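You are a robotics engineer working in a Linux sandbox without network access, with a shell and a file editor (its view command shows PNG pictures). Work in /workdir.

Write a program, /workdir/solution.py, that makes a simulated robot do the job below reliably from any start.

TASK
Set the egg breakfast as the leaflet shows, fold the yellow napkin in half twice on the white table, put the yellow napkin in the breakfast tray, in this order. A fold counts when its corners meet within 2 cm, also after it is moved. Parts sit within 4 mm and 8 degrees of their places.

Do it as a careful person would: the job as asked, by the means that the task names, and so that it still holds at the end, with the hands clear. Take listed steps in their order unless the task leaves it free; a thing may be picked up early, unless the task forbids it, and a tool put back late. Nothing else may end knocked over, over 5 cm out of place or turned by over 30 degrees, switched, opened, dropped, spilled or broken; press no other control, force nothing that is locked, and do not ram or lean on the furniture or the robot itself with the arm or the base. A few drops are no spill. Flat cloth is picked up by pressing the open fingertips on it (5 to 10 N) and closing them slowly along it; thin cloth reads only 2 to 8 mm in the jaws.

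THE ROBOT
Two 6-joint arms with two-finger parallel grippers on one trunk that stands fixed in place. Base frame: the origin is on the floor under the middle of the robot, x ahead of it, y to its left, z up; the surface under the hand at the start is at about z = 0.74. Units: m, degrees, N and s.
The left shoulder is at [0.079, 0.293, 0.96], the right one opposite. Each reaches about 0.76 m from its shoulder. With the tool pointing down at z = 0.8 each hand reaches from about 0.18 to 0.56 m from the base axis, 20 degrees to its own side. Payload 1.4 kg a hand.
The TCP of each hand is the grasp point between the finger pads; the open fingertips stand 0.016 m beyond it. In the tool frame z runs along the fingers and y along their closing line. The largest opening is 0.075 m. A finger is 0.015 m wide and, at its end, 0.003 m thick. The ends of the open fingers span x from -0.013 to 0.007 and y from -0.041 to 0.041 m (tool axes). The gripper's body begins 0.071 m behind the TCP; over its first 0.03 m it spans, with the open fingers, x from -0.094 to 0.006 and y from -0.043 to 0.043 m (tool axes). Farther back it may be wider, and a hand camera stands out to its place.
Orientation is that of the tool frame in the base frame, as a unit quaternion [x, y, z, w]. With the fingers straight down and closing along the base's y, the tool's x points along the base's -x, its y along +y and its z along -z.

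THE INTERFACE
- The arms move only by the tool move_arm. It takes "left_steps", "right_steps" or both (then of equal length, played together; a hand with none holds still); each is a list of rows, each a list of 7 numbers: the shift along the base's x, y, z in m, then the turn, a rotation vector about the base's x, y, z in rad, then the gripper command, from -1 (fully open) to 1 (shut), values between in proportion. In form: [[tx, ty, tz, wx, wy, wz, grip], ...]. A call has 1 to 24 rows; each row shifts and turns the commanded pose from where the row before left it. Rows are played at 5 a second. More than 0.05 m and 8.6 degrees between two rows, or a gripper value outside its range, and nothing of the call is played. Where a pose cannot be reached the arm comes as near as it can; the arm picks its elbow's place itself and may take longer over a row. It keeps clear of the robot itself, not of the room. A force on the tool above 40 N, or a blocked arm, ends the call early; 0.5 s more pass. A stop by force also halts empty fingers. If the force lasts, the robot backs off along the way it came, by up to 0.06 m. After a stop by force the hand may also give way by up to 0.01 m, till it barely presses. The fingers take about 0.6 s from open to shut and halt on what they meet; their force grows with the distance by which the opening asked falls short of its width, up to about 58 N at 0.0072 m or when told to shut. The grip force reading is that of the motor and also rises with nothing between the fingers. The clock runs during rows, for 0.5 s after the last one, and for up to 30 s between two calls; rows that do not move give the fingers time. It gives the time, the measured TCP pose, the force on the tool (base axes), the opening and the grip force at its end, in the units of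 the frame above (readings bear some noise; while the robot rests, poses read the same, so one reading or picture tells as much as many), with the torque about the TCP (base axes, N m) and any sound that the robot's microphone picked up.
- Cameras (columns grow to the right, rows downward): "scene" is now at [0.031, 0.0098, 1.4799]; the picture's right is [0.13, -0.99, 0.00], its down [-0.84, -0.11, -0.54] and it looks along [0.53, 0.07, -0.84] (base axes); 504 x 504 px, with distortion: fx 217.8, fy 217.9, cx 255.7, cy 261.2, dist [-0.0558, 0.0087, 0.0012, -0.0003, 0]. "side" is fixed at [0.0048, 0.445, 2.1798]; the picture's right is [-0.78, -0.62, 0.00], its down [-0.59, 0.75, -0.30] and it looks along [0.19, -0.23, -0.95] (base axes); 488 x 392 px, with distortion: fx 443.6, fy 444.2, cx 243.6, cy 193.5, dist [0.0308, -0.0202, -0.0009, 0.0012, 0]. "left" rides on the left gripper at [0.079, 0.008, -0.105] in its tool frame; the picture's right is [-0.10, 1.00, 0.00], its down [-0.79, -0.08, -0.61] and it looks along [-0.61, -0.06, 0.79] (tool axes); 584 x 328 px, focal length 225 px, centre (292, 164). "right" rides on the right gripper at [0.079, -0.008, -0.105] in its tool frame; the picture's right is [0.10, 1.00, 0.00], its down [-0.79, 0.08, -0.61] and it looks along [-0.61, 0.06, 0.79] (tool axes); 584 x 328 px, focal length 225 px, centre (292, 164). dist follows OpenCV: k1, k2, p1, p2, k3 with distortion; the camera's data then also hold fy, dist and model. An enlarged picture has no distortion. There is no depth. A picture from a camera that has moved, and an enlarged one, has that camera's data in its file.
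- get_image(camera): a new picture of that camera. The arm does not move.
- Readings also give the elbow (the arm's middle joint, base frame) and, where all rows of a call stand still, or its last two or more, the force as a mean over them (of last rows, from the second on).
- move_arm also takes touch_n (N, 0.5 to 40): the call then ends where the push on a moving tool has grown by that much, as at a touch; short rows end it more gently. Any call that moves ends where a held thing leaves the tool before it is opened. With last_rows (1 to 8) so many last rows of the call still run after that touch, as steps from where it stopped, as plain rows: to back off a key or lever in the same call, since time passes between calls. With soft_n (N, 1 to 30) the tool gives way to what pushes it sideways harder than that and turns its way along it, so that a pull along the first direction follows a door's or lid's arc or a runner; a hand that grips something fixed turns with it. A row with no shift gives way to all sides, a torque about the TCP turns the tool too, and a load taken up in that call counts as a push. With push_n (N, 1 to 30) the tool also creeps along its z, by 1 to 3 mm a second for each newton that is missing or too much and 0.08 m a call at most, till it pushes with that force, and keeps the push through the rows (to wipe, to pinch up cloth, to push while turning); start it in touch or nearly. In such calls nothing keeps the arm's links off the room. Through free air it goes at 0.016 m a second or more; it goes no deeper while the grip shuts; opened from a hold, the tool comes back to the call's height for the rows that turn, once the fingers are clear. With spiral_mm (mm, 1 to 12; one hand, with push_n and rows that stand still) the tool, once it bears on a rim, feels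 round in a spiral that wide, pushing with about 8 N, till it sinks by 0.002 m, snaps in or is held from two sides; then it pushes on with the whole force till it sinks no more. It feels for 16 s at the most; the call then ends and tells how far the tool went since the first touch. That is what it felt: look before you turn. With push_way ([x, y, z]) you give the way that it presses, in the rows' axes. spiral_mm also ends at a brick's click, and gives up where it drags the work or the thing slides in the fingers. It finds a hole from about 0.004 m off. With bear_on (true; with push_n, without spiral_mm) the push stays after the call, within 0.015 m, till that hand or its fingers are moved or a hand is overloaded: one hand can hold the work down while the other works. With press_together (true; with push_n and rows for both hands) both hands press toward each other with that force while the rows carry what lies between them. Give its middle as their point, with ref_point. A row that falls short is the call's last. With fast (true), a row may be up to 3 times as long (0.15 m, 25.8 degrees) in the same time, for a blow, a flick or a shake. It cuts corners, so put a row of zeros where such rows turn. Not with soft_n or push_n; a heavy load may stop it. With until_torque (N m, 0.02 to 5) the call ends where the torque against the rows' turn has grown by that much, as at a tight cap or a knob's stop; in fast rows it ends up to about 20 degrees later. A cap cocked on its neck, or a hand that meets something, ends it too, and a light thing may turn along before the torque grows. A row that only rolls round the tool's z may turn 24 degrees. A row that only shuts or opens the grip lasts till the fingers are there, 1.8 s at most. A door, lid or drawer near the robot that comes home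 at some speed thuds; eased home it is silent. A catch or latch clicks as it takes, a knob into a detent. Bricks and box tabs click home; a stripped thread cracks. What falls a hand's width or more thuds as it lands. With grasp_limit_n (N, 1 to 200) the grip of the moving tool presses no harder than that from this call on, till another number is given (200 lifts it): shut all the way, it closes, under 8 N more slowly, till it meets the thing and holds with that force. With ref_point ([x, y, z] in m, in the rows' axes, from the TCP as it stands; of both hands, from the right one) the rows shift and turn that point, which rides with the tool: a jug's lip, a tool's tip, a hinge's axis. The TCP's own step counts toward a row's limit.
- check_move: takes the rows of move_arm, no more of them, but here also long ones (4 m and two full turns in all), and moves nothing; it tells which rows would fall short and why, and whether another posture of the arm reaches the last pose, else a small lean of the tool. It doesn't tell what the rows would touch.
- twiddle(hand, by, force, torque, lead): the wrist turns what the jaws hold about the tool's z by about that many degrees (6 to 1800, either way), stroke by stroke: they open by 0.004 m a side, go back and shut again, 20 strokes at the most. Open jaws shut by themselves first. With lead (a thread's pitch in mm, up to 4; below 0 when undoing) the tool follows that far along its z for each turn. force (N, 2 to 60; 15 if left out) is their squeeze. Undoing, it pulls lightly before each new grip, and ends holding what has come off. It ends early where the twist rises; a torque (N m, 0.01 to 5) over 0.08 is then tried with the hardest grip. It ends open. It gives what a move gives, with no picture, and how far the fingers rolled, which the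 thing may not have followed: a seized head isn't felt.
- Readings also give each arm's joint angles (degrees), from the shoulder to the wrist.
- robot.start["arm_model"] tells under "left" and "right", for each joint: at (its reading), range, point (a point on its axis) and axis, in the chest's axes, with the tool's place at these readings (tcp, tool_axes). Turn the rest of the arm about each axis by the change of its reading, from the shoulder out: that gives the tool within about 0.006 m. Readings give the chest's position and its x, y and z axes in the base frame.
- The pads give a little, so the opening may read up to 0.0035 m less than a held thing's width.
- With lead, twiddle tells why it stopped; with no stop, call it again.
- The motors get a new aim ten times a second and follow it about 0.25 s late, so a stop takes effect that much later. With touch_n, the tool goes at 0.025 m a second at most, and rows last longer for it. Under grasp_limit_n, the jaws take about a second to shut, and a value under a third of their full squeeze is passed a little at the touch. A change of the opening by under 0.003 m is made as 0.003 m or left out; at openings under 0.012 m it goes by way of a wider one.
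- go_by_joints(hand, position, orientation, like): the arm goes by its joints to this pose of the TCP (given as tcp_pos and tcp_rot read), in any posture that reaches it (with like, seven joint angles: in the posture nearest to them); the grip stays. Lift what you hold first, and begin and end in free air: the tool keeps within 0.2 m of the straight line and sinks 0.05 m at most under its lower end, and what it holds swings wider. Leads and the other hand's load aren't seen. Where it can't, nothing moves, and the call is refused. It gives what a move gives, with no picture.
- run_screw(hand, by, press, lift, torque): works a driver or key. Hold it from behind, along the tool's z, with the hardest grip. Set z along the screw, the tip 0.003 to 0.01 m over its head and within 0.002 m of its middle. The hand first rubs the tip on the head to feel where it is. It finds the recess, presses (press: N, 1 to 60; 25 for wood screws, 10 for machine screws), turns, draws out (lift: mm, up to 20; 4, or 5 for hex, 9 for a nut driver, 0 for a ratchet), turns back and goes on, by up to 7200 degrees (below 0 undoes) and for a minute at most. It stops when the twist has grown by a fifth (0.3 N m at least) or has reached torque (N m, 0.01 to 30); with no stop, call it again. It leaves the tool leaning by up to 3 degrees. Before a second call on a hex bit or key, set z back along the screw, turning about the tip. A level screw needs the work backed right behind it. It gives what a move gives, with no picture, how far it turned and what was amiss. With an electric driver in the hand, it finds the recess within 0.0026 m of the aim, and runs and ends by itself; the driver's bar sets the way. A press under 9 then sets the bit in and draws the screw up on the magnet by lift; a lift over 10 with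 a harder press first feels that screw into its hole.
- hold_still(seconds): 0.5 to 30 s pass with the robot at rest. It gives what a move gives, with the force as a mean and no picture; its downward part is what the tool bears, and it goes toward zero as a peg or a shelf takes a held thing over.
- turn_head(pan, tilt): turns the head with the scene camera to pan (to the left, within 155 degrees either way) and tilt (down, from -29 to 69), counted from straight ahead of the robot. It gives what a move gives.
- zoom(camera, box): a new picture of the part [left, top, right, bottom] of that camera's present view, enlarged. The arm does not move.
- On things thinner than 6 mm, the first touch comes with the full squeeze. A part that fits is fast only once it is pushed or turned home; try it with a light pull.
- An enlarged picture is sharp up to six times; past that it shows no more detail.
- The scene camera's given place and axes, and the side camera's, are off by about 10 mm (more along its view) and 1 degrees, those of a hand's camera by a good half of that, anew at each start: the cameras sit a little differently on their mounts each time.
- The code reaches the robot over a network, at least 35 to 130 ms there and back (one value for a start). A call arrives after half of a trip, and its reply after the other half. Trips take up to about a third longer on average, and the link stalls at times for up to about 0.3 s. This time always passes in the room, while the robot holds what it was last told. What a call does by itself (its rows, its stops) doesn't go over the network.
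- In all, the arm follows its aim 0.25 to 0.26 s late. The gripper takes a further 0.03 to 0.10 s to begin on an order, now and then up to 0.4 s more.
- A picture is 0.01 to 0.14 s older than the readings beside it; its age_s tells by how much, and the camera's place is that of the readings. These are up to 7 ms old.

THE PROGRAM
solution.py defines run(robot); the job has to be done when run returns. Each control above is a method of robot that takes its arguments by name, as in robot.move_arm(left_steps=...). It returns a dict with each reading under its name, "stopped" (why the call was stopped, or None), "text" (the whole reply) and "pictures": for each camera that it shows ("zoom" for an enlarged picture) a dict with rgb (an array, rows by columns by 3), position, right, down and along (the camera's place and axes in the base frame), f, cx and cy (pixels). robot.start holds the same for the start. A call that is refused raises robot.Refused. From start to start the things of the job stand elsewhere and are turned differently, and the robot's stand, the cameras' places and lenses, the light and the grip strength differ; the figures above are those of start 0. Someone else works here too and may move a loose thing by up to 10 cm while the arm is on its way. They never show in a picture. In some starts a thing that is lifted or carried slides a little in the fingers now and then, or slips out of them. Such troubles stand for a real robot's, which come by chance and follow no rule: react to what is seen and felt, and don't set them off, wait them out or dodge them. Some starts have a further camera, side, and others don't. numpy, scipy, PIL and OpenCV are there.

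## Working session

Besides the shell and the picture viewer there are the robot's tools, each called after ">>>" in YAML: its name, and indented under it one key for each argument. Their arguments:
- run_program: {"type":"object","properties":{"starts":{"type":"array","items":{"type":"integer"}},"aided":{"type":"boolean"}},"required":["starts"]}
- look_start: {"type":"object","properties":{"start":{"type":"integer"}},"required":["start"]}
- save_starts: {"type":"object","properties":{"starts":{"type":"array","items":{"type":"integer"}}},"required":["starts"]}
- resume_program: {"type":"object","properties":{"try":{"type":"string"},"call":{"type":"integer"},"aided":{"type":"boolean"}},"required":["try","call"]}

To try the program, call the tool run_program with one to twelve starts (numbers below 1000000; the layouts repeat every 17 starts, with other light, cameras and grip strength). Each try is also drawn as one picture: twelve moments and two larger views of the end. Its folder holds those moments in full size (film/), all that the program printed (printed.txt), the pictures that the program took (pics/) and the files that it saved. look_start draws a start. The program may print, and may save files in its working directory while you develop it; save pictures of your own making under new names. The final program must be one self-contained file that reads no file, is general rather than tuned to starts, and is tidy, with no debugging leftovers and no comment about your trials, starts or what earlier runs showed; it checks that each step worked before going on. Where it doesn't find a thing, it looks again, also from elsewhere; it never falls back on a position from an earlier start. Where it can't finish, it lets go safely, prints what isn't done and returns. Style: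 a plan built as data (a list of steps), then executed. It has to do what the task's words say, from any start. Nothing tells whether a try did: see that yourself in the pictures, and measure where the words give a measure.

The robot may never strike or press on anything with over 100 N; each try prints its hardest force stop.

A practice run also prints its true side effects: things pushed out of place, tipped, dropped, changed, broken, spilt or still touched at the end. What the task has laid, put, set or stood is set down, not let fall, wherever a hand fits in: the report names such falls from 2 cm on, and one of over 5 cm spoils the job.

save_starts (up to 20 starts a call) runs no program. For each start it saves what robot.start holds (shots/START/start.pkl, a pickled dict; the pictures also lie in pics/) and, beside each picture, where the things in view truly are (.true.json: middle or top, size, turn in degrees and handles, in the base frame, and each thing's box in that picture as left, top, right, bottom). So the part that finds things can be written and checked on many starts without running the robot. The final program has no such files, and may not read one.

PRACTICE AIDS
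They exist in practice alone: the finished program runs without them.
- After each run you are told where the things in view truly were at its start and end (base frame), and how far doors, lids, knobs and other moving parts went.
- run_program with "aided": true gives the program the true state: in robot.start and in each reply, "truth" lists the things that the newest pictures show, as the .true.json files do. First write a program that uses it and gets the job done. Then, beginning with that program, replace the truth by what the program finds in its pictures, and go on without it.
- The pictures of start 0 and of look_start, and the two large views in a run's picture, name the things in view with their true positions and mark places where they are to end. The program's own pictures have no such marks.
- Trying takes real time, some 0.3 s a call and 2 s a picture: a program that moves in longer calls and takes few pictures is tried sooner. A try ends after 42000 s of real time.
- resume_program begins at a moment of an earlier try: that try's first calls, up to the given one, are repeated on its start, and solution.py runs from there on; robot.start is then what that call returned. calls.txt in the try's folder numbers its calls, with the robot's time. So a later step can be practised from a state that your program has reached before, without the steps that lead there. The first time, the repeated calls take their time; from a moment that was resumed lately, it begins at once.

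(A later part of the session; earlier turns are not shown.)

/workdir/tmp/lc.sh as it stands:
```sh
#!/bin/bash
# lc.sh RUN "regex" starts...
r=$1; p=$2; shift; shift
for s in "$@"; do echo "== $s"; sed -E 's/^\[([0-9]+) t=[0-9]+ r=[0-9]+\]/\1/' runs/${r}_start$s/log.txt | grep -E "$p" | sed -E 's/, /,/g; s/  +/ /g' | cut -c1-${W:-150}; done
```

>>> run_program:
  starts: [238,239,240,241,242,243,244,247,248,251,252,254]
  aided: true

```text
start 238: the program ran to its end; ended at 527 s after 317 calls; force stops 0; side effects: none; picture: runs/035_start238/film.png
truly, at the start (base frame, m): breakfast tray middle [0.46, -0.02, 0.751], turned -96.0 degrees; egg cup middle [0.412, -0.222, 0.765], turned -91.0 degrees; brown boiled egg middle [0.511, -0.377, 0.768], turned -163.0 degrees; egg cup middle [0.43, -0.41, 0.761], turned 118.0 degrees; white boiled egg middle [0.487, -0.223, 0.776], turned -91.0 degrees; salt shaker middle [0.562, -0.225, 0.772], turned -91.0 degrees; pepper shaker middle [0.561, -0.292, 0.772], turned -91.0 degrees; wooden egg spoon middle [0.331, -0.255, 0.756], turned -91.0 degrees; yellow napkin middle [0.44, 0.292, 0.742], its own corners [[0.619, 0.116, 0.74], [0.619, 0.469, 0.74], [0.259, 0.466, 0.74], [0.259, 0.116, 0.74]], 100% lying open; white table top [0.596, -0.19, 0.74], turned 90.0 degrees; breakfast tray top [0.403, -0.014, 0.746], turned -96.0 degrees; egg cup tray middle [0.436, -0.257, 0.748], turned -91.0 degrees
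truly, at the end (base frame, m): breakfast tray middle [0.46, -0.023, 0.751], turned -96.0 degrees; egg cup middle [0.412, -0.222, 0.765], turned -91.0 degrees; brown boiled egg middle [0.511, -0.377, 0.768], turned -163.0 degrees; egg cup middle [0.43, -0.41, 0.761], turned 118.0 degrees; white boiled egg middle [0.487, -0.223, 0.776], turned -91.0 degrees; salt shaker middle [0.562, -0.225, 0.772], turned -91.0 degrees; pepper shaker middle [0.561, -0.292, 0.772], turned -91.0 degrees; wooden egg spoon middle [0.331, -0.255, 0.756], turned -91.0 degrees; yellow napkin middle [0.408, -0.012, 0.754], its own corners [[0.348, 0.071, 0.746], [0.339, 0.065, 0.751], [0.347, 0.072, 0.749], [0.342, 0.061, 0.747]], 23% lying open; white table top [0.596, -0.19, 0.74], turned 90.0 degrees; breakfast tray top [0.403, -0.017, 0.746], turned -96.0 degrees

start 239: the program ran to its end; ended at 426 s after 268 calls; force stops 0; side effects: none; picture: runs/035_start239/film.png
truly, at the start (base frame, m): breakfast tray middle [0.444, -0.028, 0.751], turned -95.0 degrees; egg cup middle [0.431, -0.229, 0.765], turned -87.0 degrees; brown boiled egg middle [0.509, -0.293, 0.776], turned -87.0 degrees; egg cup middle [0.434, -0.297, 0.765], turned -87.0 degrees; white boiled egg middle [0.424, -0.413, 0.768], turned 34.0 degrees; salt shaker middle [0.58, -0.22, 0.772], turned -87.0 degrees; pepper shaker middle [0.584, -0.288, 0.772], turned -87.0 degrees; wooden egg spoon middle [0.353, -0.268, 0.756], turned -87.0 degrees; yellow napkin middle [0.444, 0.319, 0.742], its own corners [[0.623, 0.143, 0.74], [0.624, 0.496, 0.74], [0.264, 0.493, 0.74], [0.263, 0.144, 0.74]], 100% lying open; white table top [0.596, -0.19, 0.74], turned 90.0 degrees; breakfast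 tray top [0.387, -0.024, 0.746], turned -95.0 degrees; egg cup tray middle [0.457, -0.261, 0.748], turned -87.0 degrees
truly, at the end (base frame, m): breakfast tray middle [0.444, -0.028, 0.751], turned -95.0 degrees; egg cup middle [0.431, -0.229, 0.765], turned -87.0 degrees; brown boiled egg middle [0.509, -0.293, 0.776], turned -87.0 degrees; egg cup middle [0.434, -0.297, 0.765], turned -87.0 degrees; white boiled egg middle [0.424, -0.413, 0.768], turned 34.0 degrees; salt shaker middle [0.58, -0.22, 0.772], turned -87.0 degrees; pepper shaker middle [0.584, -0.288, 0.772], turned -87.0 degrees; wooden egg spoon middle [0.353, -0.268, 0.756], turned -87.0 degrees; yellow napkin middle [0.382, -0.024, 0.759], its own corners [[0.322, 0.063, 0.746], [0.328, 0.058, 0.755], [0.335, 0.058, 0.747], [0.347, 0.052, 0.747]], 21% lying open; white table top [0.596, -0.19, 0.74], turned 90.0 degrees; breakfast tray top [0.387, -0.024, 0.746], turned -95.0 degrees

start 240: the program ran to its end; ended at 449 s after 276 calls; force stops 0; side effects: none; picture: runs/035_start240/film.png
truly, at the start (base frame, m): breakfast tray middle [0.522, -0.155, 0.751], turned -84.0 degrees; egg cup middle [0.528, -0.554, 0.761], turned 168.0 degrees; brown boiled egg middle [0.538, -0.445, 0.776], turned -94.0 degrees; egg cup middle [0.465, -0.41, 0.765], turned 130.0 degrees; white boiled egg middle [0.542, -0.377, 0.776], turned -94.0 degrees; salt shaker middle [0.617, -0.382, 0.772], turned -94.0 degrees; pepper shaker middle [0.613, -0.45, 0.772], turned -94.0 degrees; wooden egg spoon middle [0.385, -0.401, 0.756], turned -94.0 degrees; yellow napkin middle [0.515, 0.129, 0.742], its own corners [[0.693, -0.049, 0.74], [0.696, 0.305, 0.74], [0.336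, 0.305, 0.74], [0.333, -0.045, 0.74]], 100% lying open; white table top [0.646, -0.34, 0.74], turned 90.0 degrees; breakfast tray top [0.465, -0.162, 0.746], turned -84.0 degrees; egg cup tray middle [0.49, -0.407, 0.748], turned -94.0 degrees
truly, at the end (base frame, m): breakfast tray middle [0.522, -0.161, 0.751], turned -83.0 degrees; egg cup middle [0.528, -0.554, 0.761], turned 168.0 degrees; brown boiled egg middle [0.538, -0.445, 0.776], turned -94.0 degrees; egg cup middle [0.465, -0.41, 0.765], turned 130.0 degrees; white boiled egg middle [0.542, -0.377, 0.776], turned -94.0 degrees; salt shaker middle [0.617, -0.382, 0.772], turned -94.0 degrees; pepper shaker middle [0.613, -0.45, 0.772], turned -94.0 degrees; wooden egg spoon middle [0.385, -0.401, 0.756], turned -94.0 degrees; yellow napkin middle [0.471, -0.173, 0.753], its own corners [[0.384, -0.101, 0.746], [0.388, -0.104, 0.748], [0.378, -0.118, 0.75], [0.385, -0.108, 0.747]], 24% lying open; white table top [0.646, -0.34, 0.74], turned 90.0 degrees; breakfast tray top [0.465, -0.168, 0.746], turned -83.0 degrees

start 241: the program ran to its end; ended at 407 s after 245 calls; force stops 0; side effects: none; picture: runs/035_start241/film.png
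truly, at the start (base frame, m): breakfast tray middle [0.502, -0.083, 0.751], turned -82.0 degrees; egg cup middle [0.483, -0.276, 0.765], turned -90.0 degrees; brown boiled egg middle [0.47, -0.344, 0.772], turned -161.0 degrees; egg cup middle [0.489, -0.45, 0.761], turned -88.0 degrees; white boiled egg middle [0.558, -0.276, 0.776], turned -90.0 degrees; salt shaker middle [0.633, -0.276, 0.772], turned -90.0 degrees; pepper shaker middle [0.633, -0.344, 0.772], turned -90.0 degrees; wooden egg spoon middle [0.403, -0.311, 0.756], turned -90.0 degrees; yellow napkin middle [0.484, 0.279, 0.742], its own corners [[0.669, 0.109, 0.74], [0.657, 0.463, 0.74], [0.298, 0.447, 0.74], [0.309, 0.098, 0.74]], 100% lying open; white table top [0.646, -0.24, 0.74], turned 90.0 degrees; breakfast tray top [0.445, -0.091, 0.746], turned -82.0 degrees; egg cup tray middle [0.508, -0.31, 0.748], turned -90.0 degrees
truly, at the end (base frame, m): breakfast tray middle [0.502, -0.083, 0.751], turned -82.0 degrees; egg cup middle [0.483, -0.276, 0.765], turned -90.0 degrees; brown boiled egg middle [0.47, -0.344, 0.772], turned -161.0 degrees; egg cup middle [0.489, -0.45, 0.761], turned -88.0 degrees; white boiled egg middle [0.558, -0.276, 0.776], turned -90.0 degrees; salt shaker middle [0.633, -0.276, 0.772], turned -90.0 degrees; pepper shaker middle [0.633, -0.344, 0.772], turned -90.0 degrees; wooden egg spoon middle [0.403, -0.311, 0.756], turned -90.0 degrees; yellow napkin middle [0.445, -0.095, 0.754], its own corners [[0.364, -0.022, 0.746], [0.372, -0.036, 0.751], [0.357, -0.031, 0.747], [0.361, -0.032, 0.747]], 24% lying open; white table top [0.646, -0.24, 0.74], turned 90.0 degrees; breakfast tray top [0.445, -0.091, 0.746], turned -82.0 degrees

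start 242: the program ran to its end; ended at 501 s after 321 calls; force stops 0; side effects: none; picture: runs/035_start242/film.png
truly, at the start (base frame, m): breakfast tray middle [0.393, -0.063, 0.751], turned -92.0 degrees; egg cup middle [0.384, -0.296, 0.765], turned 29.0 degrees; brown boiled egg middle [0.45, -0.438, 0.768], turned 110.0 degrees; egg cup middle [0.37, -0.423, 0.761], turned -35.0 degrees; white boiled egg middle [0.461, -0.27, 0.776], turned -89.0 degrees; salt shaker middle [0.536, -0.268, 0.772], turned -89.0 degrees; pepper shaker middle [0.537, -0.336, 0.772], turned -89.0 degrees; wooden egg spoon middle [0.306, -0.308, 0.756], turned -89.0 degrees; yellow napkin middle [0.409, 0.259, 0.742], its own corners [[0.607, 0.104, 0.74], [0.567, 0.456, 0.74], [0.21, 0.412, 0.74], [0.249, 0.064, 0.74]], 100% lying open; white table top [0.546, -0.24, 0.74], turned 90.0 degrees; breakfast tray top [0.336, -0.061, 0.746], turned -92.0 degrees; egg cup tray middle [0.411, -0.305, 0.748], turned -89.0 degrees
truly, at the end (base frame, m): breakfast tray middle [0.393, -0.072, 0.751], turned -91.0 degrees; egg cup middle [0.384, -0.296, 0.765], turned 29.0 degrees; brown boiled egg middle [0.45, -0.438, 0.768], turned 110.0 degrees; egg cup middle [0.37, -0.423, 0.761], turned -35.0 degrees; white boiled egg middle [0.461, -0.27, 0.776], turned -89.0 degrees; salt shaker middle [0.536, -0.268, 0.772], turned -89.0 degrees; pepper shaker middle [0.537, -0.336, 0.772], turned -89.0 degrees; wooden egg spoon middle [0.306, -0.308, 0.756], turned -89.0 degrees; yellow napkin middle [0.341, -0.056, 0.752], its own corners [[0.267, 0.009, 0.746], [0.282, 0.019, 0.751], [0.274, 0.013, 0.748], [0.269, 0.017, 0.747]], 23% lying open; white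 table top [0.546, -0.24, 0.74], turned 90.0 degrees; breakfast tray top [0.335, -0.071, 0.746], turned -91.0 degrees
truly, parts that move: door lever turns from 0 (shut) to 40 (open) degrees: -0 at the start, -0 to -0 on the way, -0 at the end

start 243: the program ran to its end; ended at 443 s after 263 calls; force stops 0; side effects: none; picture: runs/035_start243/film.png
truly, at the start (base frame, m): breakfast tray middle [0.479, -0.115, 0.751], turned -90.0 degrees; egg cup middle [0.425, -0.315, 0.765], turned -91.0 degrees; brown boiled egg middle [0.51, -0.504, 0.768], turned 26.0 degrees; egg cup middle [0.423, -0.383, 0.765], turned -91.0 degrees; white boiled egg middle [0.5, -0.317, 0.776], turned -91.0 degrees; salt shaker middle [0.575, -0.319, 0.772], turned -91.0 degrees; pepper shaker middle [0.573, -0.387, 0.772], turned -91.0 degrees; wooden egg spoon middle [0.344, -0.348, 0.756], turned -91.0 degrees; yellow napkin middle [0.443, 0.202, 0.742], its own corners [[0.612, 0.016, 0.74], [0.632, 0.369, 0.74], [0.273, 0.386, 0.74], [0.252, 0.038, 0.74]], 100% lying open; white table top [0.596, -0.29, 0.74], turned 90.0 degrees; breakfast tray top [0.421, -0.115, 0.746], turned -90.0 degrees; egg cup tray middle [0.449, -0.35, 0.748], turned -91.0 degrees
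truly, at the end (base frame, m): breakfast tray middle [0.479, -0.115, 0.751], turned -90.0 degrees; egg cup middle [0.425, -0.315, 0.765], turned -91.0 degrees; brown boiled egg middle [0.51, -0.504, 0.768], turned 26.0 degrees; egg cup middle [0.423, -0.383, 0.765], turned -91.0 degrees; white boiled egg middle [0.5, -0.317, 0.776], turned -91.0 degrees; salt shaker middle [0.575, -0.319, 0.772], turned -91.0 degrees; pepper shaker middle [0.573, -0.387, 0.772], turned -91.0 degrees; wooden egg spoon middle [0.344, -0.348, 0.756], turned -91.0 degrees; yellow napkin middle [0.42, -0.116, 0.754], its own corners [[0.342, -0.059, 0.746], [0.349, -0.042, 0.751], [0.349, -0.034, 0.748], [0.342, -0.042, 0.746]], 24% lying open; white table top [0.596, -0.29, 0.74], turned 90.0 degrees; breakfast tray top [0.421, -0.115, 0.746], turned -90.0 degrees

start 244: the program ran to its end; ended at 410 s after 233 calls; force stops 0; side effects: none; picture: runs/035_start244/film.png
truly, at the start (base frame, m): breakfast tray middle [0.467, -0.162, 0.751], turned -89.0 degrees; egg cup middle [0.482, -0.537, 0.761], turned -26.0 degrees; brown boiled egg middle [0.508, -0.444, 0.776], turned -90.0 degrees; egg cup middle [0.407, -0.39, 0.765], turned 98.0 degrees; white boiled egg middle [0.407, -0.529, 0.768], turned 108.0 degrees; salt shaker middle [0.583, -0.376, 0.772], turned -90.0 degrees; pepper shaker middle [0.583, -0.444, 0.772], turned -90.0 degrees; wooden egg spoon middle [0.353, -0.41, 0.756], turned -90.0 degrees; yellow napkin middle [0.442, 0.173, 0.742], its own corners [[0.633, 0.011, 0.74], [0.608, 0.363, 0.74], [0.25, 0.334, 0.74], [0.274, -0.014, 0.74]], 100% lying open; white table top [0.596, -0.34, 0.74], turned 90.0 degrees; breakfast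 tray top [0.409, -0.162, 0.746], turned -89.0 degrees; egg cup tray middle [0.458, -0.41, 0.748], turned -90.0 degrees
truly, at the end (base frame, m): breakfast tray middle [0.467, -0.162, 0.751], turned -89.0 degrees; egg cup middle [0.482, -0.537, 0.761], turned -26.0 degrees; brown boiled egg middle [0.508, -0.444, 0.776], turned -90.0 degrees; egg cup middle [0.407, -0.39, 0.765], turned 98.0 degrees; white boiled egg middle [0.407, -0.529, 0.768], turned 108.0 degrees; salt shaker middle [0.583, -0.376, 0.772], turned -90.0 degrees; pepper shaker middle [0.583, -0.444, 0.772], turned -90.0 degrees; wooden egg spoon middle [0.353, -0.41, 0.756], turned -90.0 degrees; yellow napkin middle [0.419, -0.171, 0.754], its own corners [[0.337, -0.096, 0.746], [0.345, -0.094, 0.75], [0.342, -0.111, 0.75], [0.334, -0.098, 0.748]], 24% lying open; white table top [0.596, -0.34, 0.74], turned 90.0 degrees; breakfast tray top [0.409, -0.162, 0.746], turned -89.0 degrees; egg cup tray middle [0.458, -0.41, 0.748], turned -90.0 degrees

start 247: the program ran to its end; ended at 405 s after 258 calls; force stops 0; side effects: none; picture: runs/035_start247/film.png
truly, at the start (base frame, m): breakfast tray middle [0.526, -0.123, 0.751], turned -92.0 degrees; egg cup middle [0.513, -0.317, 0.765], turned -172.0 degrees; brown boiled egg middle [0.451, -0.481, 0.768], turned -64.0 degrees; egg cup middle [0.496, -0.393, 0.765], turned -89.0 degrees; white boiled egg middle [0.549, -0.484, 0.768], turned -4.0 degrees; salt shaker middle [0.645, -0.323, 0.772], turned -89.0 degrees; pepper shaker middle [0.646, -0.391, 0.772], turned -89.0 degrees; wooden egg spoon middle [0.416, -0.36, 0.756], turned -89.0 degrees; yellow napkin middle [0.529, 0.217, 0.742], its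 own corners [[0.695, 0.029, 0.74], [0.72, 0.382, 0.74], [0.361, 0.403, 0.74], [0.336, 0.055, 0.74]], 100% lying open; white table top [0.646, -0.29, 0.74], turned 90.0 degrees; breakfast tray top [0.469, -0.121, 0.746], turned -92.0 degrees; egg cup tray middle [0.521, -0.359, 0.748], turned -89.0 degrees
truly, at the end (base frame, m): breakfast tray middle [0.526, -0.123, 0.751], turned -92.0 degrees; egg cup middle [0.513, -0.317, 0.765], turned -172.0 degrees; brown boiled egg middle [0.451, -0.481, 0.768], turned -64.0 degrees; egg cup middle [0.496, -0.393, 0.765], turned -89.0 degrees; white boiled egg middle [0.549, -0.484, 0.768], turned -4.0 degrees; salt shaker middle [0.645, -0.323, 0.772], turned -89.0 degrees; pepper shaker middle [0.646, -0.391, 0.772], turned -89.0 degrees; wooden egg spoon middle [0.416, -0.36, 0.756], turned -89.0 degrees; yellow napkin middle [0.476, -0.121, 0.754], its own corners [[0.4, -0.044, 0.746], [0.41, -0.042, 0.751], [0.401, -0.049, 0.752], [0.406, -0.042, 0.746]], 23% lying open; white table top [0.646, -0.29, 0.74], turned 90.0 degrees; breakfast tray top [0.469, -0.121, 0.746], turned -92.0 degrees

start 248: the program ran to its end; ended at 394 s after 234 calls; force stops 0; side effects: none; picture: runs/035_start248/film.png
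truly, at the start (base frame, m): breakfast tray middle [0.525, -0.217, 0.751], turned -93.0 degrees; egg cup middle [0.482, -0.416, 0.765], turned -89.0 degrees; brown boiled egg middle [0.56, -0.587, 0.768], turned 35.0 degrees; egg cup middle [0.452, -0.602, 0.761], turned 121.0 degrees; white boiled egg middle [0.512, -0.475, 0.772], turned -4.0 degrees; salt shaker middle [0.632, -0.412, 0.772], turned -89.0 degrees; pepper shaker middle [0.634, -0.48, 0.772], turned -89.0 degrees; wooden egg spoon middle [0.403, -0.453, 0.756], turned -89.0 degrees; yellow napkin middle [0.523, 0.123, 0.742], its own corners [[0.702, -0.053, 0.74], [0.703, 0.3, 0.74], [0.343, 0.298, 0.74], [0.341, -0.052, 0.74]], 100% lying open; white table top [0.646, -0.39, 0.74], turned 90.0 degrees; breakfast tray top [0.467, -0.214, 0.746], turned -93.0 degrees; egg cup tray middle [0.508, -0.45, 0.748], turned -89.0 degrees
truly, at the end (base frame, m): breakfast tray middle [0.525, -0.217, 0.751], turned -93.0 degrees; egg cup middle [0.482, -0.416, 0.765], turned -89.0 degrees; brown boiled egg middle [0.56, -0.587, 0.768], turned 35.0 degrees; egg cup middle [0.452, -0.602, 0.761], turned 121.0 degrees; white boiled egg middle [0.512, -0.475, 0.772], turned -4.0 degrees; salt shaker middle [0.632, -0.412, 0.772], turned -89.0 degrees; pepper shaker middle [0.634, -0.48, 0.772], turned -89.0 degrees; wooden egg spoon middle [0.403, -0.453, 0.756], turned -89.0 degrees; yellow napkin middle [0.47, -0.212, 0.755], its own corners [[0.398, -0.14, 0.746], [0.406, -0.141, 0.75], [0.398, -0.139, 0.752], [0.399, -0.132, 0.746]], 23% lying open; white table top [0.646, -0.39, 0.74], turned 90.0 degrees; breakfast tray top [0.467, -0.214, 0.746], turned -93.0 degrees

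start 251: the program ran to its end; ended at 434 s after 258 calls; force stops 0; side effects: none; picture: runs/035_start251/film.png
truly, at the start (base frame, m): breakfast tray middle [0.41, -0.108, 0.751], turned 92.0 degrees; egg cup middle [0.356, -0.319, 0.765], turned -115.0 degrees; brown boiled egg middle [0.384, -0.514, 0.768], turned 157.0 degrees; egg cup middle [0.456, -0.465, 0.761], turned 6.0 degrees; white boiled egg middle [0.454, -0.322, 0.776], turned -92.0 degrees; salt shaker middle [0.529, -0.324, 0.772], turned -92.0 degrees; pepper shaker middle [0.527, -0.392, 0.772], turned -92.0 degrees; wooden egg spoon middle [0.298, -0.351, 0.756], turned -92.0 degrees; yellow napkin middle [0.421, 0.199, 0.742], its own corners [[0.6, 0.023, 0.74], [0.601, 0.376, 0.74], [0.24, 0.373, 0.74], [0.24, 0.024, 0.74]], 100% lying open; white table top [0.546, -0.29, 0.74], turned 90.0 degrees; breakfast tray top [0.467, -0.106, 0.746], turned 92.0 degrees; egg cup tray middle [0.403, -0.354, 0.748], turned -92.0 degrees
truly, at the end (base frame, m): breakfast tray middle [0.41, -0.108, 0.751], turned 92.0 degrees; egg cup middle [0.356, -0.319, 0.765], turned -115.0 degrees; brown boiled egg middle [0.384, -0.514, 0.768], turned 157.0 degrees; egg cup middle [0.456, -0.465, 0.761], turned 6.0 degrees; white boiled egg middle [0.454, -0.322, 0.776], turned -92.0 degrees; salt shaker middle [0.529, -0.324, 0.772], turned -92.0 degrees; pepper shaker middle [0.527, -0.392, 0.772], turned -92.0 degrees; wooden egg spoon middle [0.298, -0.351, 0.756], turned -92.0 degrees; yellow napkin middle [0.463, -0.113, 0.755], its own corners [[0.392, -0.041, 0.746], [0.39, -0.04, 0.748], [0.392, -0.048, 0.748], [0.384, -0.047, 0.747]], 22% lying open; white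 table top [0.546, -0.29, 0.74], turned 90.0 degrees; breakfast tray top [0.467, -0.106, 0.746], turned 92.0 degrees; egg cup tray middle [0.403, -0.354, 0.748], turned -92.0 degrees

start 252: the program ran to its end; ended at 438 s after 276 calls; force stops 0; side effects: none; picture: runs/035_start252/film.png
truly, at the start (base frame, m): breakfast tray middle [0.477, -0.071, 0.751], turned 92.0 degrees; egg cup middle [0.405, -0.352, 0.765], turned 90.0 degrees; brown boiled egg middle [0.398, -0.307, 0.765], turned 53.0 degrees; egg cup middle [0.5, -0.441, 0.761], turned 12.0 degrees; white boiled egg middle [0.428, -0.456, 0.768], turned -26.0 degrees; salt shaker middle [0.583, -0.276, 0.772], turned -90.0 degrees; pepper shaker middle [0.583, -0.344, 0.772], turned -90.0 degrees; wooden egg spoon middle [0.353, -0.311, 0.756], turned -90.0 degrees; yellow napkin middle [0.471, 0.249, 0.742], its own corners [[0.65, 0.073, 0.74], [0.651, 0.426, 0.74], [0.29, 0.423, 0.74], [0.29, 0.074, 0.74]], 100% lying open; white table top [0.596, -0.24, 0.74], turned 90.0 degrees; breakfast tray top [0.535, -0.069, 0.746], turned 92.0 degrees; egg cup tray middle [0.458, -0.31, 0.748], turned -90.0 degrees
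truly, at the end (base frame, m): breakfast tray middle [0.477, -0.071, 0.751], turned 92.0 degrees; egg cup middle [0.405, -0.352, 0.765], turned 90.0 degrees; brown boiled egg middle [0.398, -0.307, 0.765], turned 53.0 degrees; egg cup middle [0.5, -0.441, 0.761], turned 12.0 degrees; white boiled egg middle [0.428, -0.456, 0.768], turned -26.0 degrees; salt shaker middle [0.583, -0.276, 0.772], turned -90.0 degrees; pepper shaker middle [0.583, -0.344, 0.772], turned -90.0 degrees; wooden egg spoon middle [0.353, -0.311, 0.756], turned -90.0 degrees; yellow napkin middle [0.532, -0.068, 0.757], its own corners [[0.452, 0.007, 0.746], [0.466, 0.011, 0.758], [0.452, 0.004, 0.757], [0.458, 0.006, 0.757]], 21% lying open; white table top [0.596, -0.24, 0.74], turned 90.0 degrees; breakfast tray top [0.535, -0.069, 0.746], turned 92.0 degrees

start 254: the program ran to its end; ended at 496 s after 293 calls; force stops 0; side effects: none; picture: runs/035_start254/film.png
truly, at the start (base frame, m): breakfast tray middle [0.495, -0.242, 0.751], turned -92.0 degrees; egg cup middle [0.439, -0.506, 0.765], turned 89.0 degrees; brown boiled egg middle [0.508, -0.494, 0.776], turned -90.0 degrees; egg cup middle [0.478, -0.614, 0.761], turned 131.0 degrees; white boiled egg middle [0.508, -0.426, 0.776], turned -90.0 degrees; salt shaker middle [0.583, -0.426, 0.772], turned -90.0 degrees; pepper shaker middle [0.583, -0.494, 0.772], turned -90.0 degrees; wooden egg spoon middle [0.353, -0.461, 0.756], turned -90.0 degrees; yellow napkin middle [0.473, 0.112, 0.742], its own corners [[0.623, -0.089, 0.74], [0.678, 0.26, 0.74], [0.321, 0.312, 0.74], [0.267, -0.033, 0.74]], 100% lying open; white table top [0.596, -0.39, 0.74], turned 90.0 degrees; breakfast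 tray top [0.437, -0.24, 0.746], turned -92.0 degrees; egg cup tray middle [0.458, -0.46, 0.748], turned -90.0 degrees
truly, at the end (base frame, m): breakfast tray middle [0.495, -0.242, 0.751], turned -92.0 degrees; egg cup middle [0.439, -0.506, 0.765], turned 89.0 degrees; brown boiled egg middle [0.508, -0.494, 0.776], turned -90.0 degrees; egg cup middle [0.478, -0.614, 0.761], turned 131.0 degrees; white boiled egg middle [0.508, -0.426, 0.776], turned -90.0 degrees; salt shaker middle [0.583, -0.426, 0.772], turned -90.0 degrees; pepper shaker middle [0.583, -0.494, 0.772], turned -90.0 degrees; wooden egg spoon middle [0.353, -0.461, 0.756], turned -90.0 degrees; yellow napkin middle [0.45, -0.239, 0.752], its own corners [[0.374, -0.159, 0.746], [0.386, -0.164, 0.747], [0.378, -0.175, 0.748], [0.376, -0.159, 0.747]], 24% lying open; white table top [0.596, -0.39, 0.74], turned 90.0 degrees; breakfast tray top [0.437, -0.24, 0.746], turned -92.0 degrees; egg cup tray middle [0.458, -0.46, 0.748], turned -90.0 degrees
```

```bash
cd /workdir; W=150 tmp/lc.sh 035 "TIDY|TIDIED|short|squeezed|TROUBLE|FOLD|IN tray" 238 239 240 241 242 243 | sed -e 's/\[\[.*\]\] \[\[/[[/' -e 's/\[\[[^ ]*\]\] 3-0/3-0/' | cut -c1-120
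```

```text
== 238
149 TIDY left span 36 K12 u [1,6] v [-5,-2] z [0,5] max 8
155 short [29,30] K12 u [0,4] v [-4,-1] z [0,5] max 7
157 short [30,30] K12 u [0,4] v [-4,-1] z [0,5] max 7
164 squeezed gap 33.6 K12 u [4,16] v [-1,4] z [0,16] max 20
166 short [27,22] K12 u [1,11] v [-1,2] z [0,15] max 18
168 short [30,25] K12 u [1,11] v [-1,2] z [0,15] max 18
175 squeezed gap 34.6 K12 u [5,11] v [-3,1] z [0,13] max 15
177 short [25,24] K12 u [4,10] v [-2,3] z [0,14] max 16
179 short [25,25] K12 u [4,10] v [-2,3] z [0,14] max 16
184 squeezed gap 35.5 K12 u [9,15] v [-2,2] z [0,15] max 17
186 TROUBLE short the napkin's hem is not to be seen
186 TIDIED K12 u [6,13] v [-2,2] z [0,15] max 17
186 TIDY left span 22 K03 u [10,17] v [-2,3] z [0,7] max 11
193 short [2,7] K03 u [10,17] v [-3,3] z [0,3] max 9
195 short [5,3] K03 u [10,17] v [-3,3] z [0,3] max 9
196 short [2,6] K03 u [10,17] v [-3,3] z [0,3] max 9
198 short [2,6] K03 u [10,17] v [-3,3] z [0,3] max 9
204 squeezed gap 19.0 K03 u [12,19] v [5,9] z [0,0] max 8
206 short [2,3] K03 u [12,16] v [3,6] z [1,2] max 5
206 TIDIED K03 u [12,16] v [3,6] z [1,2] max 5
209 FOLD 1 3-0:[3,4,1] 2-1:[7,-4,15] 
256 TIDY left span 22 K0321 u [10,10,7,1] v [-1,7,-3,3] z [0,1,15,11] max 17
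262 short [0,0] K0321 u [11,10,5,1] v [-2,8,-3,3] z [0,1,5,8] max 14
262 TIDIED K0321 u [11,10,5,1] v [-2,8,-3,3] z [0,1,5,8] max 14
264 FOLD 2 [[5,-10,8],[-1,-6,5],[10,-1,1]] max 14 
305 TIDY left span 36 K0321 u [13,8,12,5] v [-7,3,-8,-1] z [0,1,4,5] max 12
311 short [24,5] K0321 u [13,8,12,5] v [-7,3,-8,-1] z [0,1,3,5] max 12
313 short [0,2] K0321 u [13,8,12,5] v [-7,3,-8,-1] z [0,1,3,5] max 12
314 short [0,2] K0321 u [13,8,12,5] v [-7,3,-8,-1] z [0,1,3,5] max 12
314 TIDIED K0321 u [13,8,12,5] v [-7,3,-8,-1] z [0,1,3,5] max 12
317 IN tray [[-9,-6,5],[-1,1,3],[-6,-10,1]] max 12 
== 239
104 TIDY left span 36 K12 u [0,9] v [-7,-1] z [0,4] max 11
110 short [1,15] K12 u [0,8] v [-7,-1] z [0,4] max 11
112 short [1,15] K12 u [0,8] v [-7,-1] z [0,4] max 11
118 squeezed gap 33.3 K12 u [-1,8] v [-1,4] z [0,0] max 10
120 short [0,33] K12 u [1,6] v [-6,3] z [0,4] max 11
122 short [0,13] K12 u [1,6] v [-6,3] z [0,4] max 11
123 short [0,13] K12 u [1,6] v [-6,3] z [0,4] max 11
125 short [0,13] K12 u [1,6] v [-6,3] z [0,4] max 11
131 squeezed gap 33.2 K12 u [0,6] v [0,10] z [0,0] max 11
133 short [0,33] K12 u [1,4] v [-4,8] z [0,5] max 13
135 short [0,12] K12 u [1,4] v [-4,8] z [0,5] max 13
135 TIDIED K12 u [1,4] v [-4,8] z [0,5] max 13
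135 TIDY left span 28 K03 u [2,33] v [-1,6] z [1,9] max 33
141 short [26,12] K03 u [3,33] v [-3,5] z [1,9] max 33
143 TROUBLE short the napkin's stripes are not to be seen
143 TROUBLE draw the napkin's stripes are not to be seen
143 TIDIED K03 u [3,33] v [-3,5] z [1,9] max 33
145 FOLD 1 3-0:[1,32,8] 2-1:[6,-11,4] 
201 TIDY left span 28 K0321 u [2,34,20,6] v [1,1,2,2] z [0,1,1,8] max 32
207 short [0,1] K0321 u [3,36,21,8] v [-1,0,1,1] z [0,1,1,5] max 32
207 TIDIED K0321 u [3,36,21,8] v [-1,0,1,1] z [0,1,1,5] max 32
209 FOLD 2 [[1,5,5],[0,18,1],[-3,32,1]] max 32 
250 TIDY left span 28 K0321 u [3,28,15,8] v [-11,11,4,-3] z [5,1,3,9] max 33
256 short [1,13] K0321 u [3,26,14,7] v [-11,10,4,-4] z [5,1,2,6] max 32
258 short [0,14] K0321 u [3,26,14,7] v [-11,10,4,-4] z [5,1,2,6] max 32
263 squeezed gap 23.1 K0321 u [2,28,16,10] v [-4,3,-1,5] z [0,0,0,8] max 27
265 short [0,0] K0321 u [2,28,15,8] v [-6,3,-2,-2] z [0,1,1,9] max 27
265 TIDIED K0321 u [2,28,15,8] v [-6,3,-2,-2] z [0,1,1,9] max 27
268 IN tray [[6,-5,9],[13,-5,1],[25,-11,1]] max 27 
== 240
126 TIDY left span 36 K12 u [-2,13] v [-5,-6] z [0,3] max 15
132 short [13,0] K12 u [-2,12] v [-5,-6] z [0,3] max 14
134 short [12,0] K12 u [-2,12] v [-5,-6] z [0,3] max 14
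141 squeezed gap 32.6 K12 u [4,12] v [-3,-6] z [0,8] max 12
143 short [9,0] K12 u [2,12] v [-4,-6] z [0,3] max 11
145 short [8,0] K12 u [2,12] v [-4,-6] z [0,3] max 11
152 squeezed gap 31.6 K12 u [8,15] v [-2,-5] z [0,4] max 9
154 short [5,0] K12 u [6,14] v [-2,-6] z [0,3] max 9
154 TIDIED K12 u [6,14] v [-2,-6] z [0,3] max 9
154 TIDY right span 28 K03 u [5,12] v [-3,5] z [0,5] max 12
162 short [32,1] K03 u [5,12] v [-3,4] z [0,4] max 11
164 short [4,4] K03 u [5,12] v [-3,4] z [0,4] max 11
165 short [4,4] K03 u [5,12] v [-3,4] z [0,4] max 11
165 TIDIED K03 u [5,12] v [-3,4] z [0,4] max 11
167 FOLD 1 3-0:[7,7,4] 2-1:[8,4,3] 
213 TIDY left span 22 K0321 u [7,8,1,5] v [-2,6,13,4] z [0,1,3,2] max 16
220 short [0,0] K0321 u [7,9,2,7] v [-3,5,12,2] z [0,1,3,2] max 16
220 TIDIED K0321 u [7,9,2,7] v [-3,5,12,2] z [0,1,3,2] max 16
222 FOLD 2 [[5,0,2],[15,-5,3],[8,2,1]] max 16 
265 TIDY right span 28 K0321 u [1,2,-6,3] v [-5,4,12,-1] z [0,1,9,4] max 20
273 short [2,0] K0321 u [1,1,-7,4] v [-5,2,11,-1] z [0,1,4,2] max 18
273 TIDIED K0321 u [1,1,-7,4] v [-5,2,11,-1] z [0,1,4,2] max 18
276 IN tray [[4,-3,2],[-6,-17,4],[1,-7,1]] max 18 
== 241
101 TIDY left span 36 K12 u [-2,0] v [-5,-4] z [0,1] max 2
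107 short [18,0] K12 u [-2,-1] v [-5,-4] z [0,1] max 2
109 short [8,0] K12 u [-2,-1] v [-5,-4] z [0,1] max 2
110 short [8,0] K12 u [-2,-1] v [-5,-4] z [0,1] max 2
112 short [8,0] K12 u [-2,-1] v [-5,-4] z [0,1] max 2
117 squeezed gap 33.3 K12 u [5,4] v [-3,0] z [0,0] max 3
119 short [3,0] K12 u [4,4] v [-3,-1] z [0,1] max 2
119 TIDIED K12 u [4,4] v [-3,-1] z [0,1] max 2
119 TIDY left span 28 K03 u [2,9] v [-4,9] z [0,7] max 16
125 short [2,15] K03 u [2,7] v [-4,10] z [0,1] max 15
127 short [2,13] K03 u [2,7] v [-4,10] z [0,1] max 15
132 squeezed gap 25.8 K03 u [4,8] v [5,12] z [0,1] max 7
134 short [5,4] K03 u [4,8] v [3,11] z [0,3] max 9
134 TIDIED K03 u [4,8] v [3,11] z [0,3] max 9
136 FOLD 1 3-0:[7,4,3] 2-1:[0,-2,1] 
182 TIDY left span 28 K0321 u [8,8,1,15] v [-1,8,10,9] z [0,1,1,13] max 18
188 short [0,0] K0321 u [8,9,2,15] v [-2,7,8,7] z [0,1,1,9] max 15
188 TIDIED K0321 u [8,9,2,15] v [-2,7,8,7] z [0,1,1,9] max 15
190 FOLD 2 [[9,7,9],[10,-6,1],[9,1,1]] max 15 
233 TIDY right span 36 K0321 u [4,-1,-5,9] v [-8,1,1,7] z [5,8,8,16] max 19
242 short [6,5] K0321 u [2,-2,-6,8] v [-7,2,1,8] z [0,1,1,5] max 17
242 TIDIED K0321 u [2,-2,-6,8] v [-7,2,1,8] z [0,1,1,5] max 17
245 IN tray [[8,-14,5],[-7,-9,1],[-3,-10,1]] max 17 
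== 242
134 TIDY left span 22 K12 u [-11,-14] v [-6,0] z [0,5] max 9
140 short [6,0] K12 u [-14,-14] v [-6,-1] z [0,2] max 5
142 short [2,4] K12 u [-14,-14] v [-6,-1] z [0,2] max 5
143 short [3,4] K12 u [-14,-14] v [-6,-1] z [0,2] max 5
143 TIDIED K12 u [-14,-14] v [-6,-1] z [0,2] max 5
143 TIDY left span 22 K03 u [4,15] v [-3,-9] z [0,2] max 12
150 short [10,0] K03 u [4,15] v [-2,-9] z [0,2] max 13
152 short [10,1] K03 u [4,15] v [-2,-9] z [0,2] max 13
158 squeezed gap 17.5 K03 u [7,13] v [-2,-10] z [0,10] max 14
160 short [0,0] K03 u [7,9] v [-2,-10] z [0,1] max 8
160 TIDIED K03 u [7,9] v [-2,-10] z [0,1] max 8
162 FOLD 1 3-0:[-8,1,1] 2-1:[-1,-5,3] 
208 TIDY left span 36 K0321 u [5,7,10,19] v [2,-6,-3,-8] z [0,1,1,1] max 18
214 short [9,0] K0321 u [6,7,11,21] v [0,-8,-4,-10] z [0,1,1,1] max 18
216 short [8,0] K0321 u [6,7,11,21] v [0,-8,-4,-10] z [0,1,1,1] max 18
223 squeezed gap 32.4 K0321 u [10,11,15,23] v [1,-6,-3,-10] z [0,0,0,1] max 16
225 short [9,0] K0321 u [9,11,14,24] v [0,-8,-4,-11] z [0,1,1,1] max 18
227 short [9,0] K0321 u [9,11,14,24] v [0,-8,-4,-11] z [0,1,1,1] max 18
234 squeezed gap 31.2 K0321 u [14,16,19,27] v [1,-7,-3,-10] z [0,0,0,1] max 16
236 short [7,0] K0321 u [14,17,19,29] v [-1,-10,-5,-12] z [0,1,1,1] max 18
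238 short [8,0] K0321 u [14,17,19,29] v [-1,-10,-5,-12] z [0,1,1,1] max 18
244 squeezed gap 31.2 K0321 u [18,20,23,32] v [0,-8,-5,-11] z [0,0,0,1] max 17
246 short [8,0] K0321 u [18,20,23,33] v [0,-9,-5,-12] z [0,1,1,1] max 18
248 short [7,0] K0321 u [18,20,23,33] v [0,-9,-5,-12] z [0,1,1,1] max 18
253 squeezed gap 33.1 K0321 u [22,24,27,35] v [0,-8,-5,-11] z [0,0,0,1] max 16
254 TIDIED K0321 u [21,23,26,36] v [-1,-9,-6,-12] z [0,1,1,0] max 18
256 FOLD 2 [[-12,14,0],[-5,5,1],[-8,2,1]] max 18 
299 TIDY left span 28 K0321 u [-4,-1,4,15] v [-1,-8,-5,-11] z [5,14,15,17] max 25
306 short [13,0] K0321 u [-6,-4,1,12] v [-4,-12,-8,-15] z [0,4,4,11] max 24
308 short [12,0] K0321 u [-6,-4,1,12] v [-4,-12,-8,-15] z [0,4,4,11] max 24
315 squeezed gap 23.8 K0321 u [0,2,7,13] v [-4,-12,-8,-15] z [0,0,1,1] max 17
317 short [9,0] K0321 u [-1,1,6,14] v [-5,-13,-9,-15] z [0,1,2,5] max 19
317 TIDIED K0321 u [-1,1,6,14] v [-5,-13,-9,-15] z [0,1,2,5] max 19
321 IN tray [[15,10,5],[7,4,2],[2,8,1]] max 19 
== 243
111 TIDY left span 28 K12 u [-4,0] v [2,1] z [0,3] max 5
117 short [10,0] K12 u [-5,-1] v [2,1] z [0,2] max 5
119 short [20,11] K12 u [-5,-1] v [2,1] z [0,2] max 5
124 squeezed gap 19.1 K12 u [2,8] v [4,2] z [0,0] max 6
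126 short [20,10] K12 u [1,6] v [2,1] z [0,0] max 5
128 short [33,11] K12 u [1,6] v [2,1] z [0,0] max 5
133 squeezed gap 25.2 K12 u [10,14] v [2,0] z [0,0] max 4
135 short [6,11] K12 u [8,0] v [2,5] z [0,2] max 9
137 short [18,7] K12 u [8,0] v [2,5] z [0,2] max 9
142 squeezed gap 26.1 K12 u [8,-3] v [7,13] z [0,1] max 13
144 TROUBLE short the napkin's stripes are not to be seen
144 TIDIED K12 u [6,-2] v [6,10] z [0,0] max 9
144 TIDY left span 22 K03 u [-3,5] v [12,1] z [0,9] max 16
150 short [2,0] K03 u [-3,2] v [12,-1] z [0,0] max 14
150 TIDIED K03 u [-3,2] v [12,-1] z [0,0] max 14
152 FOLD 1 3-0:[-13,5,0] 2-1:[-8,-3,0] 
198 TIDY left span 36 K0321 u [5,3,7,5] v [17,2,-6,3] z [0,1,7,7] max 24
205 short [0,3] K0321 u [5,3,7,6] v [17,1,-6,2] z [0,0,4,4] max 24
205 TIDIED K0321 u [5,3,7,6] v [17,1,-6,2] z [0,0,4,4] max 24
207 FOLD 2 [[-15,2,4],[-23,4,4],[-16,-1,0]] max 24 
251 TIDY right span 28 K0321 u [-3,-3,4,4] v [19,2,-6,2] z [0,0,2,6] max 26
260 short [1,5] K0321 u [-3,-3,4,4] v [19,2,-6,2] z [0,0,2,5] max 26
260 TIDIED K0321 u [-3,-3,4,4] v [19,2,-6,2] z [0,0,2,5] max 26
263 IN tray [[7,17,5],[7,25,2],[0,17,0]] max 26 
```

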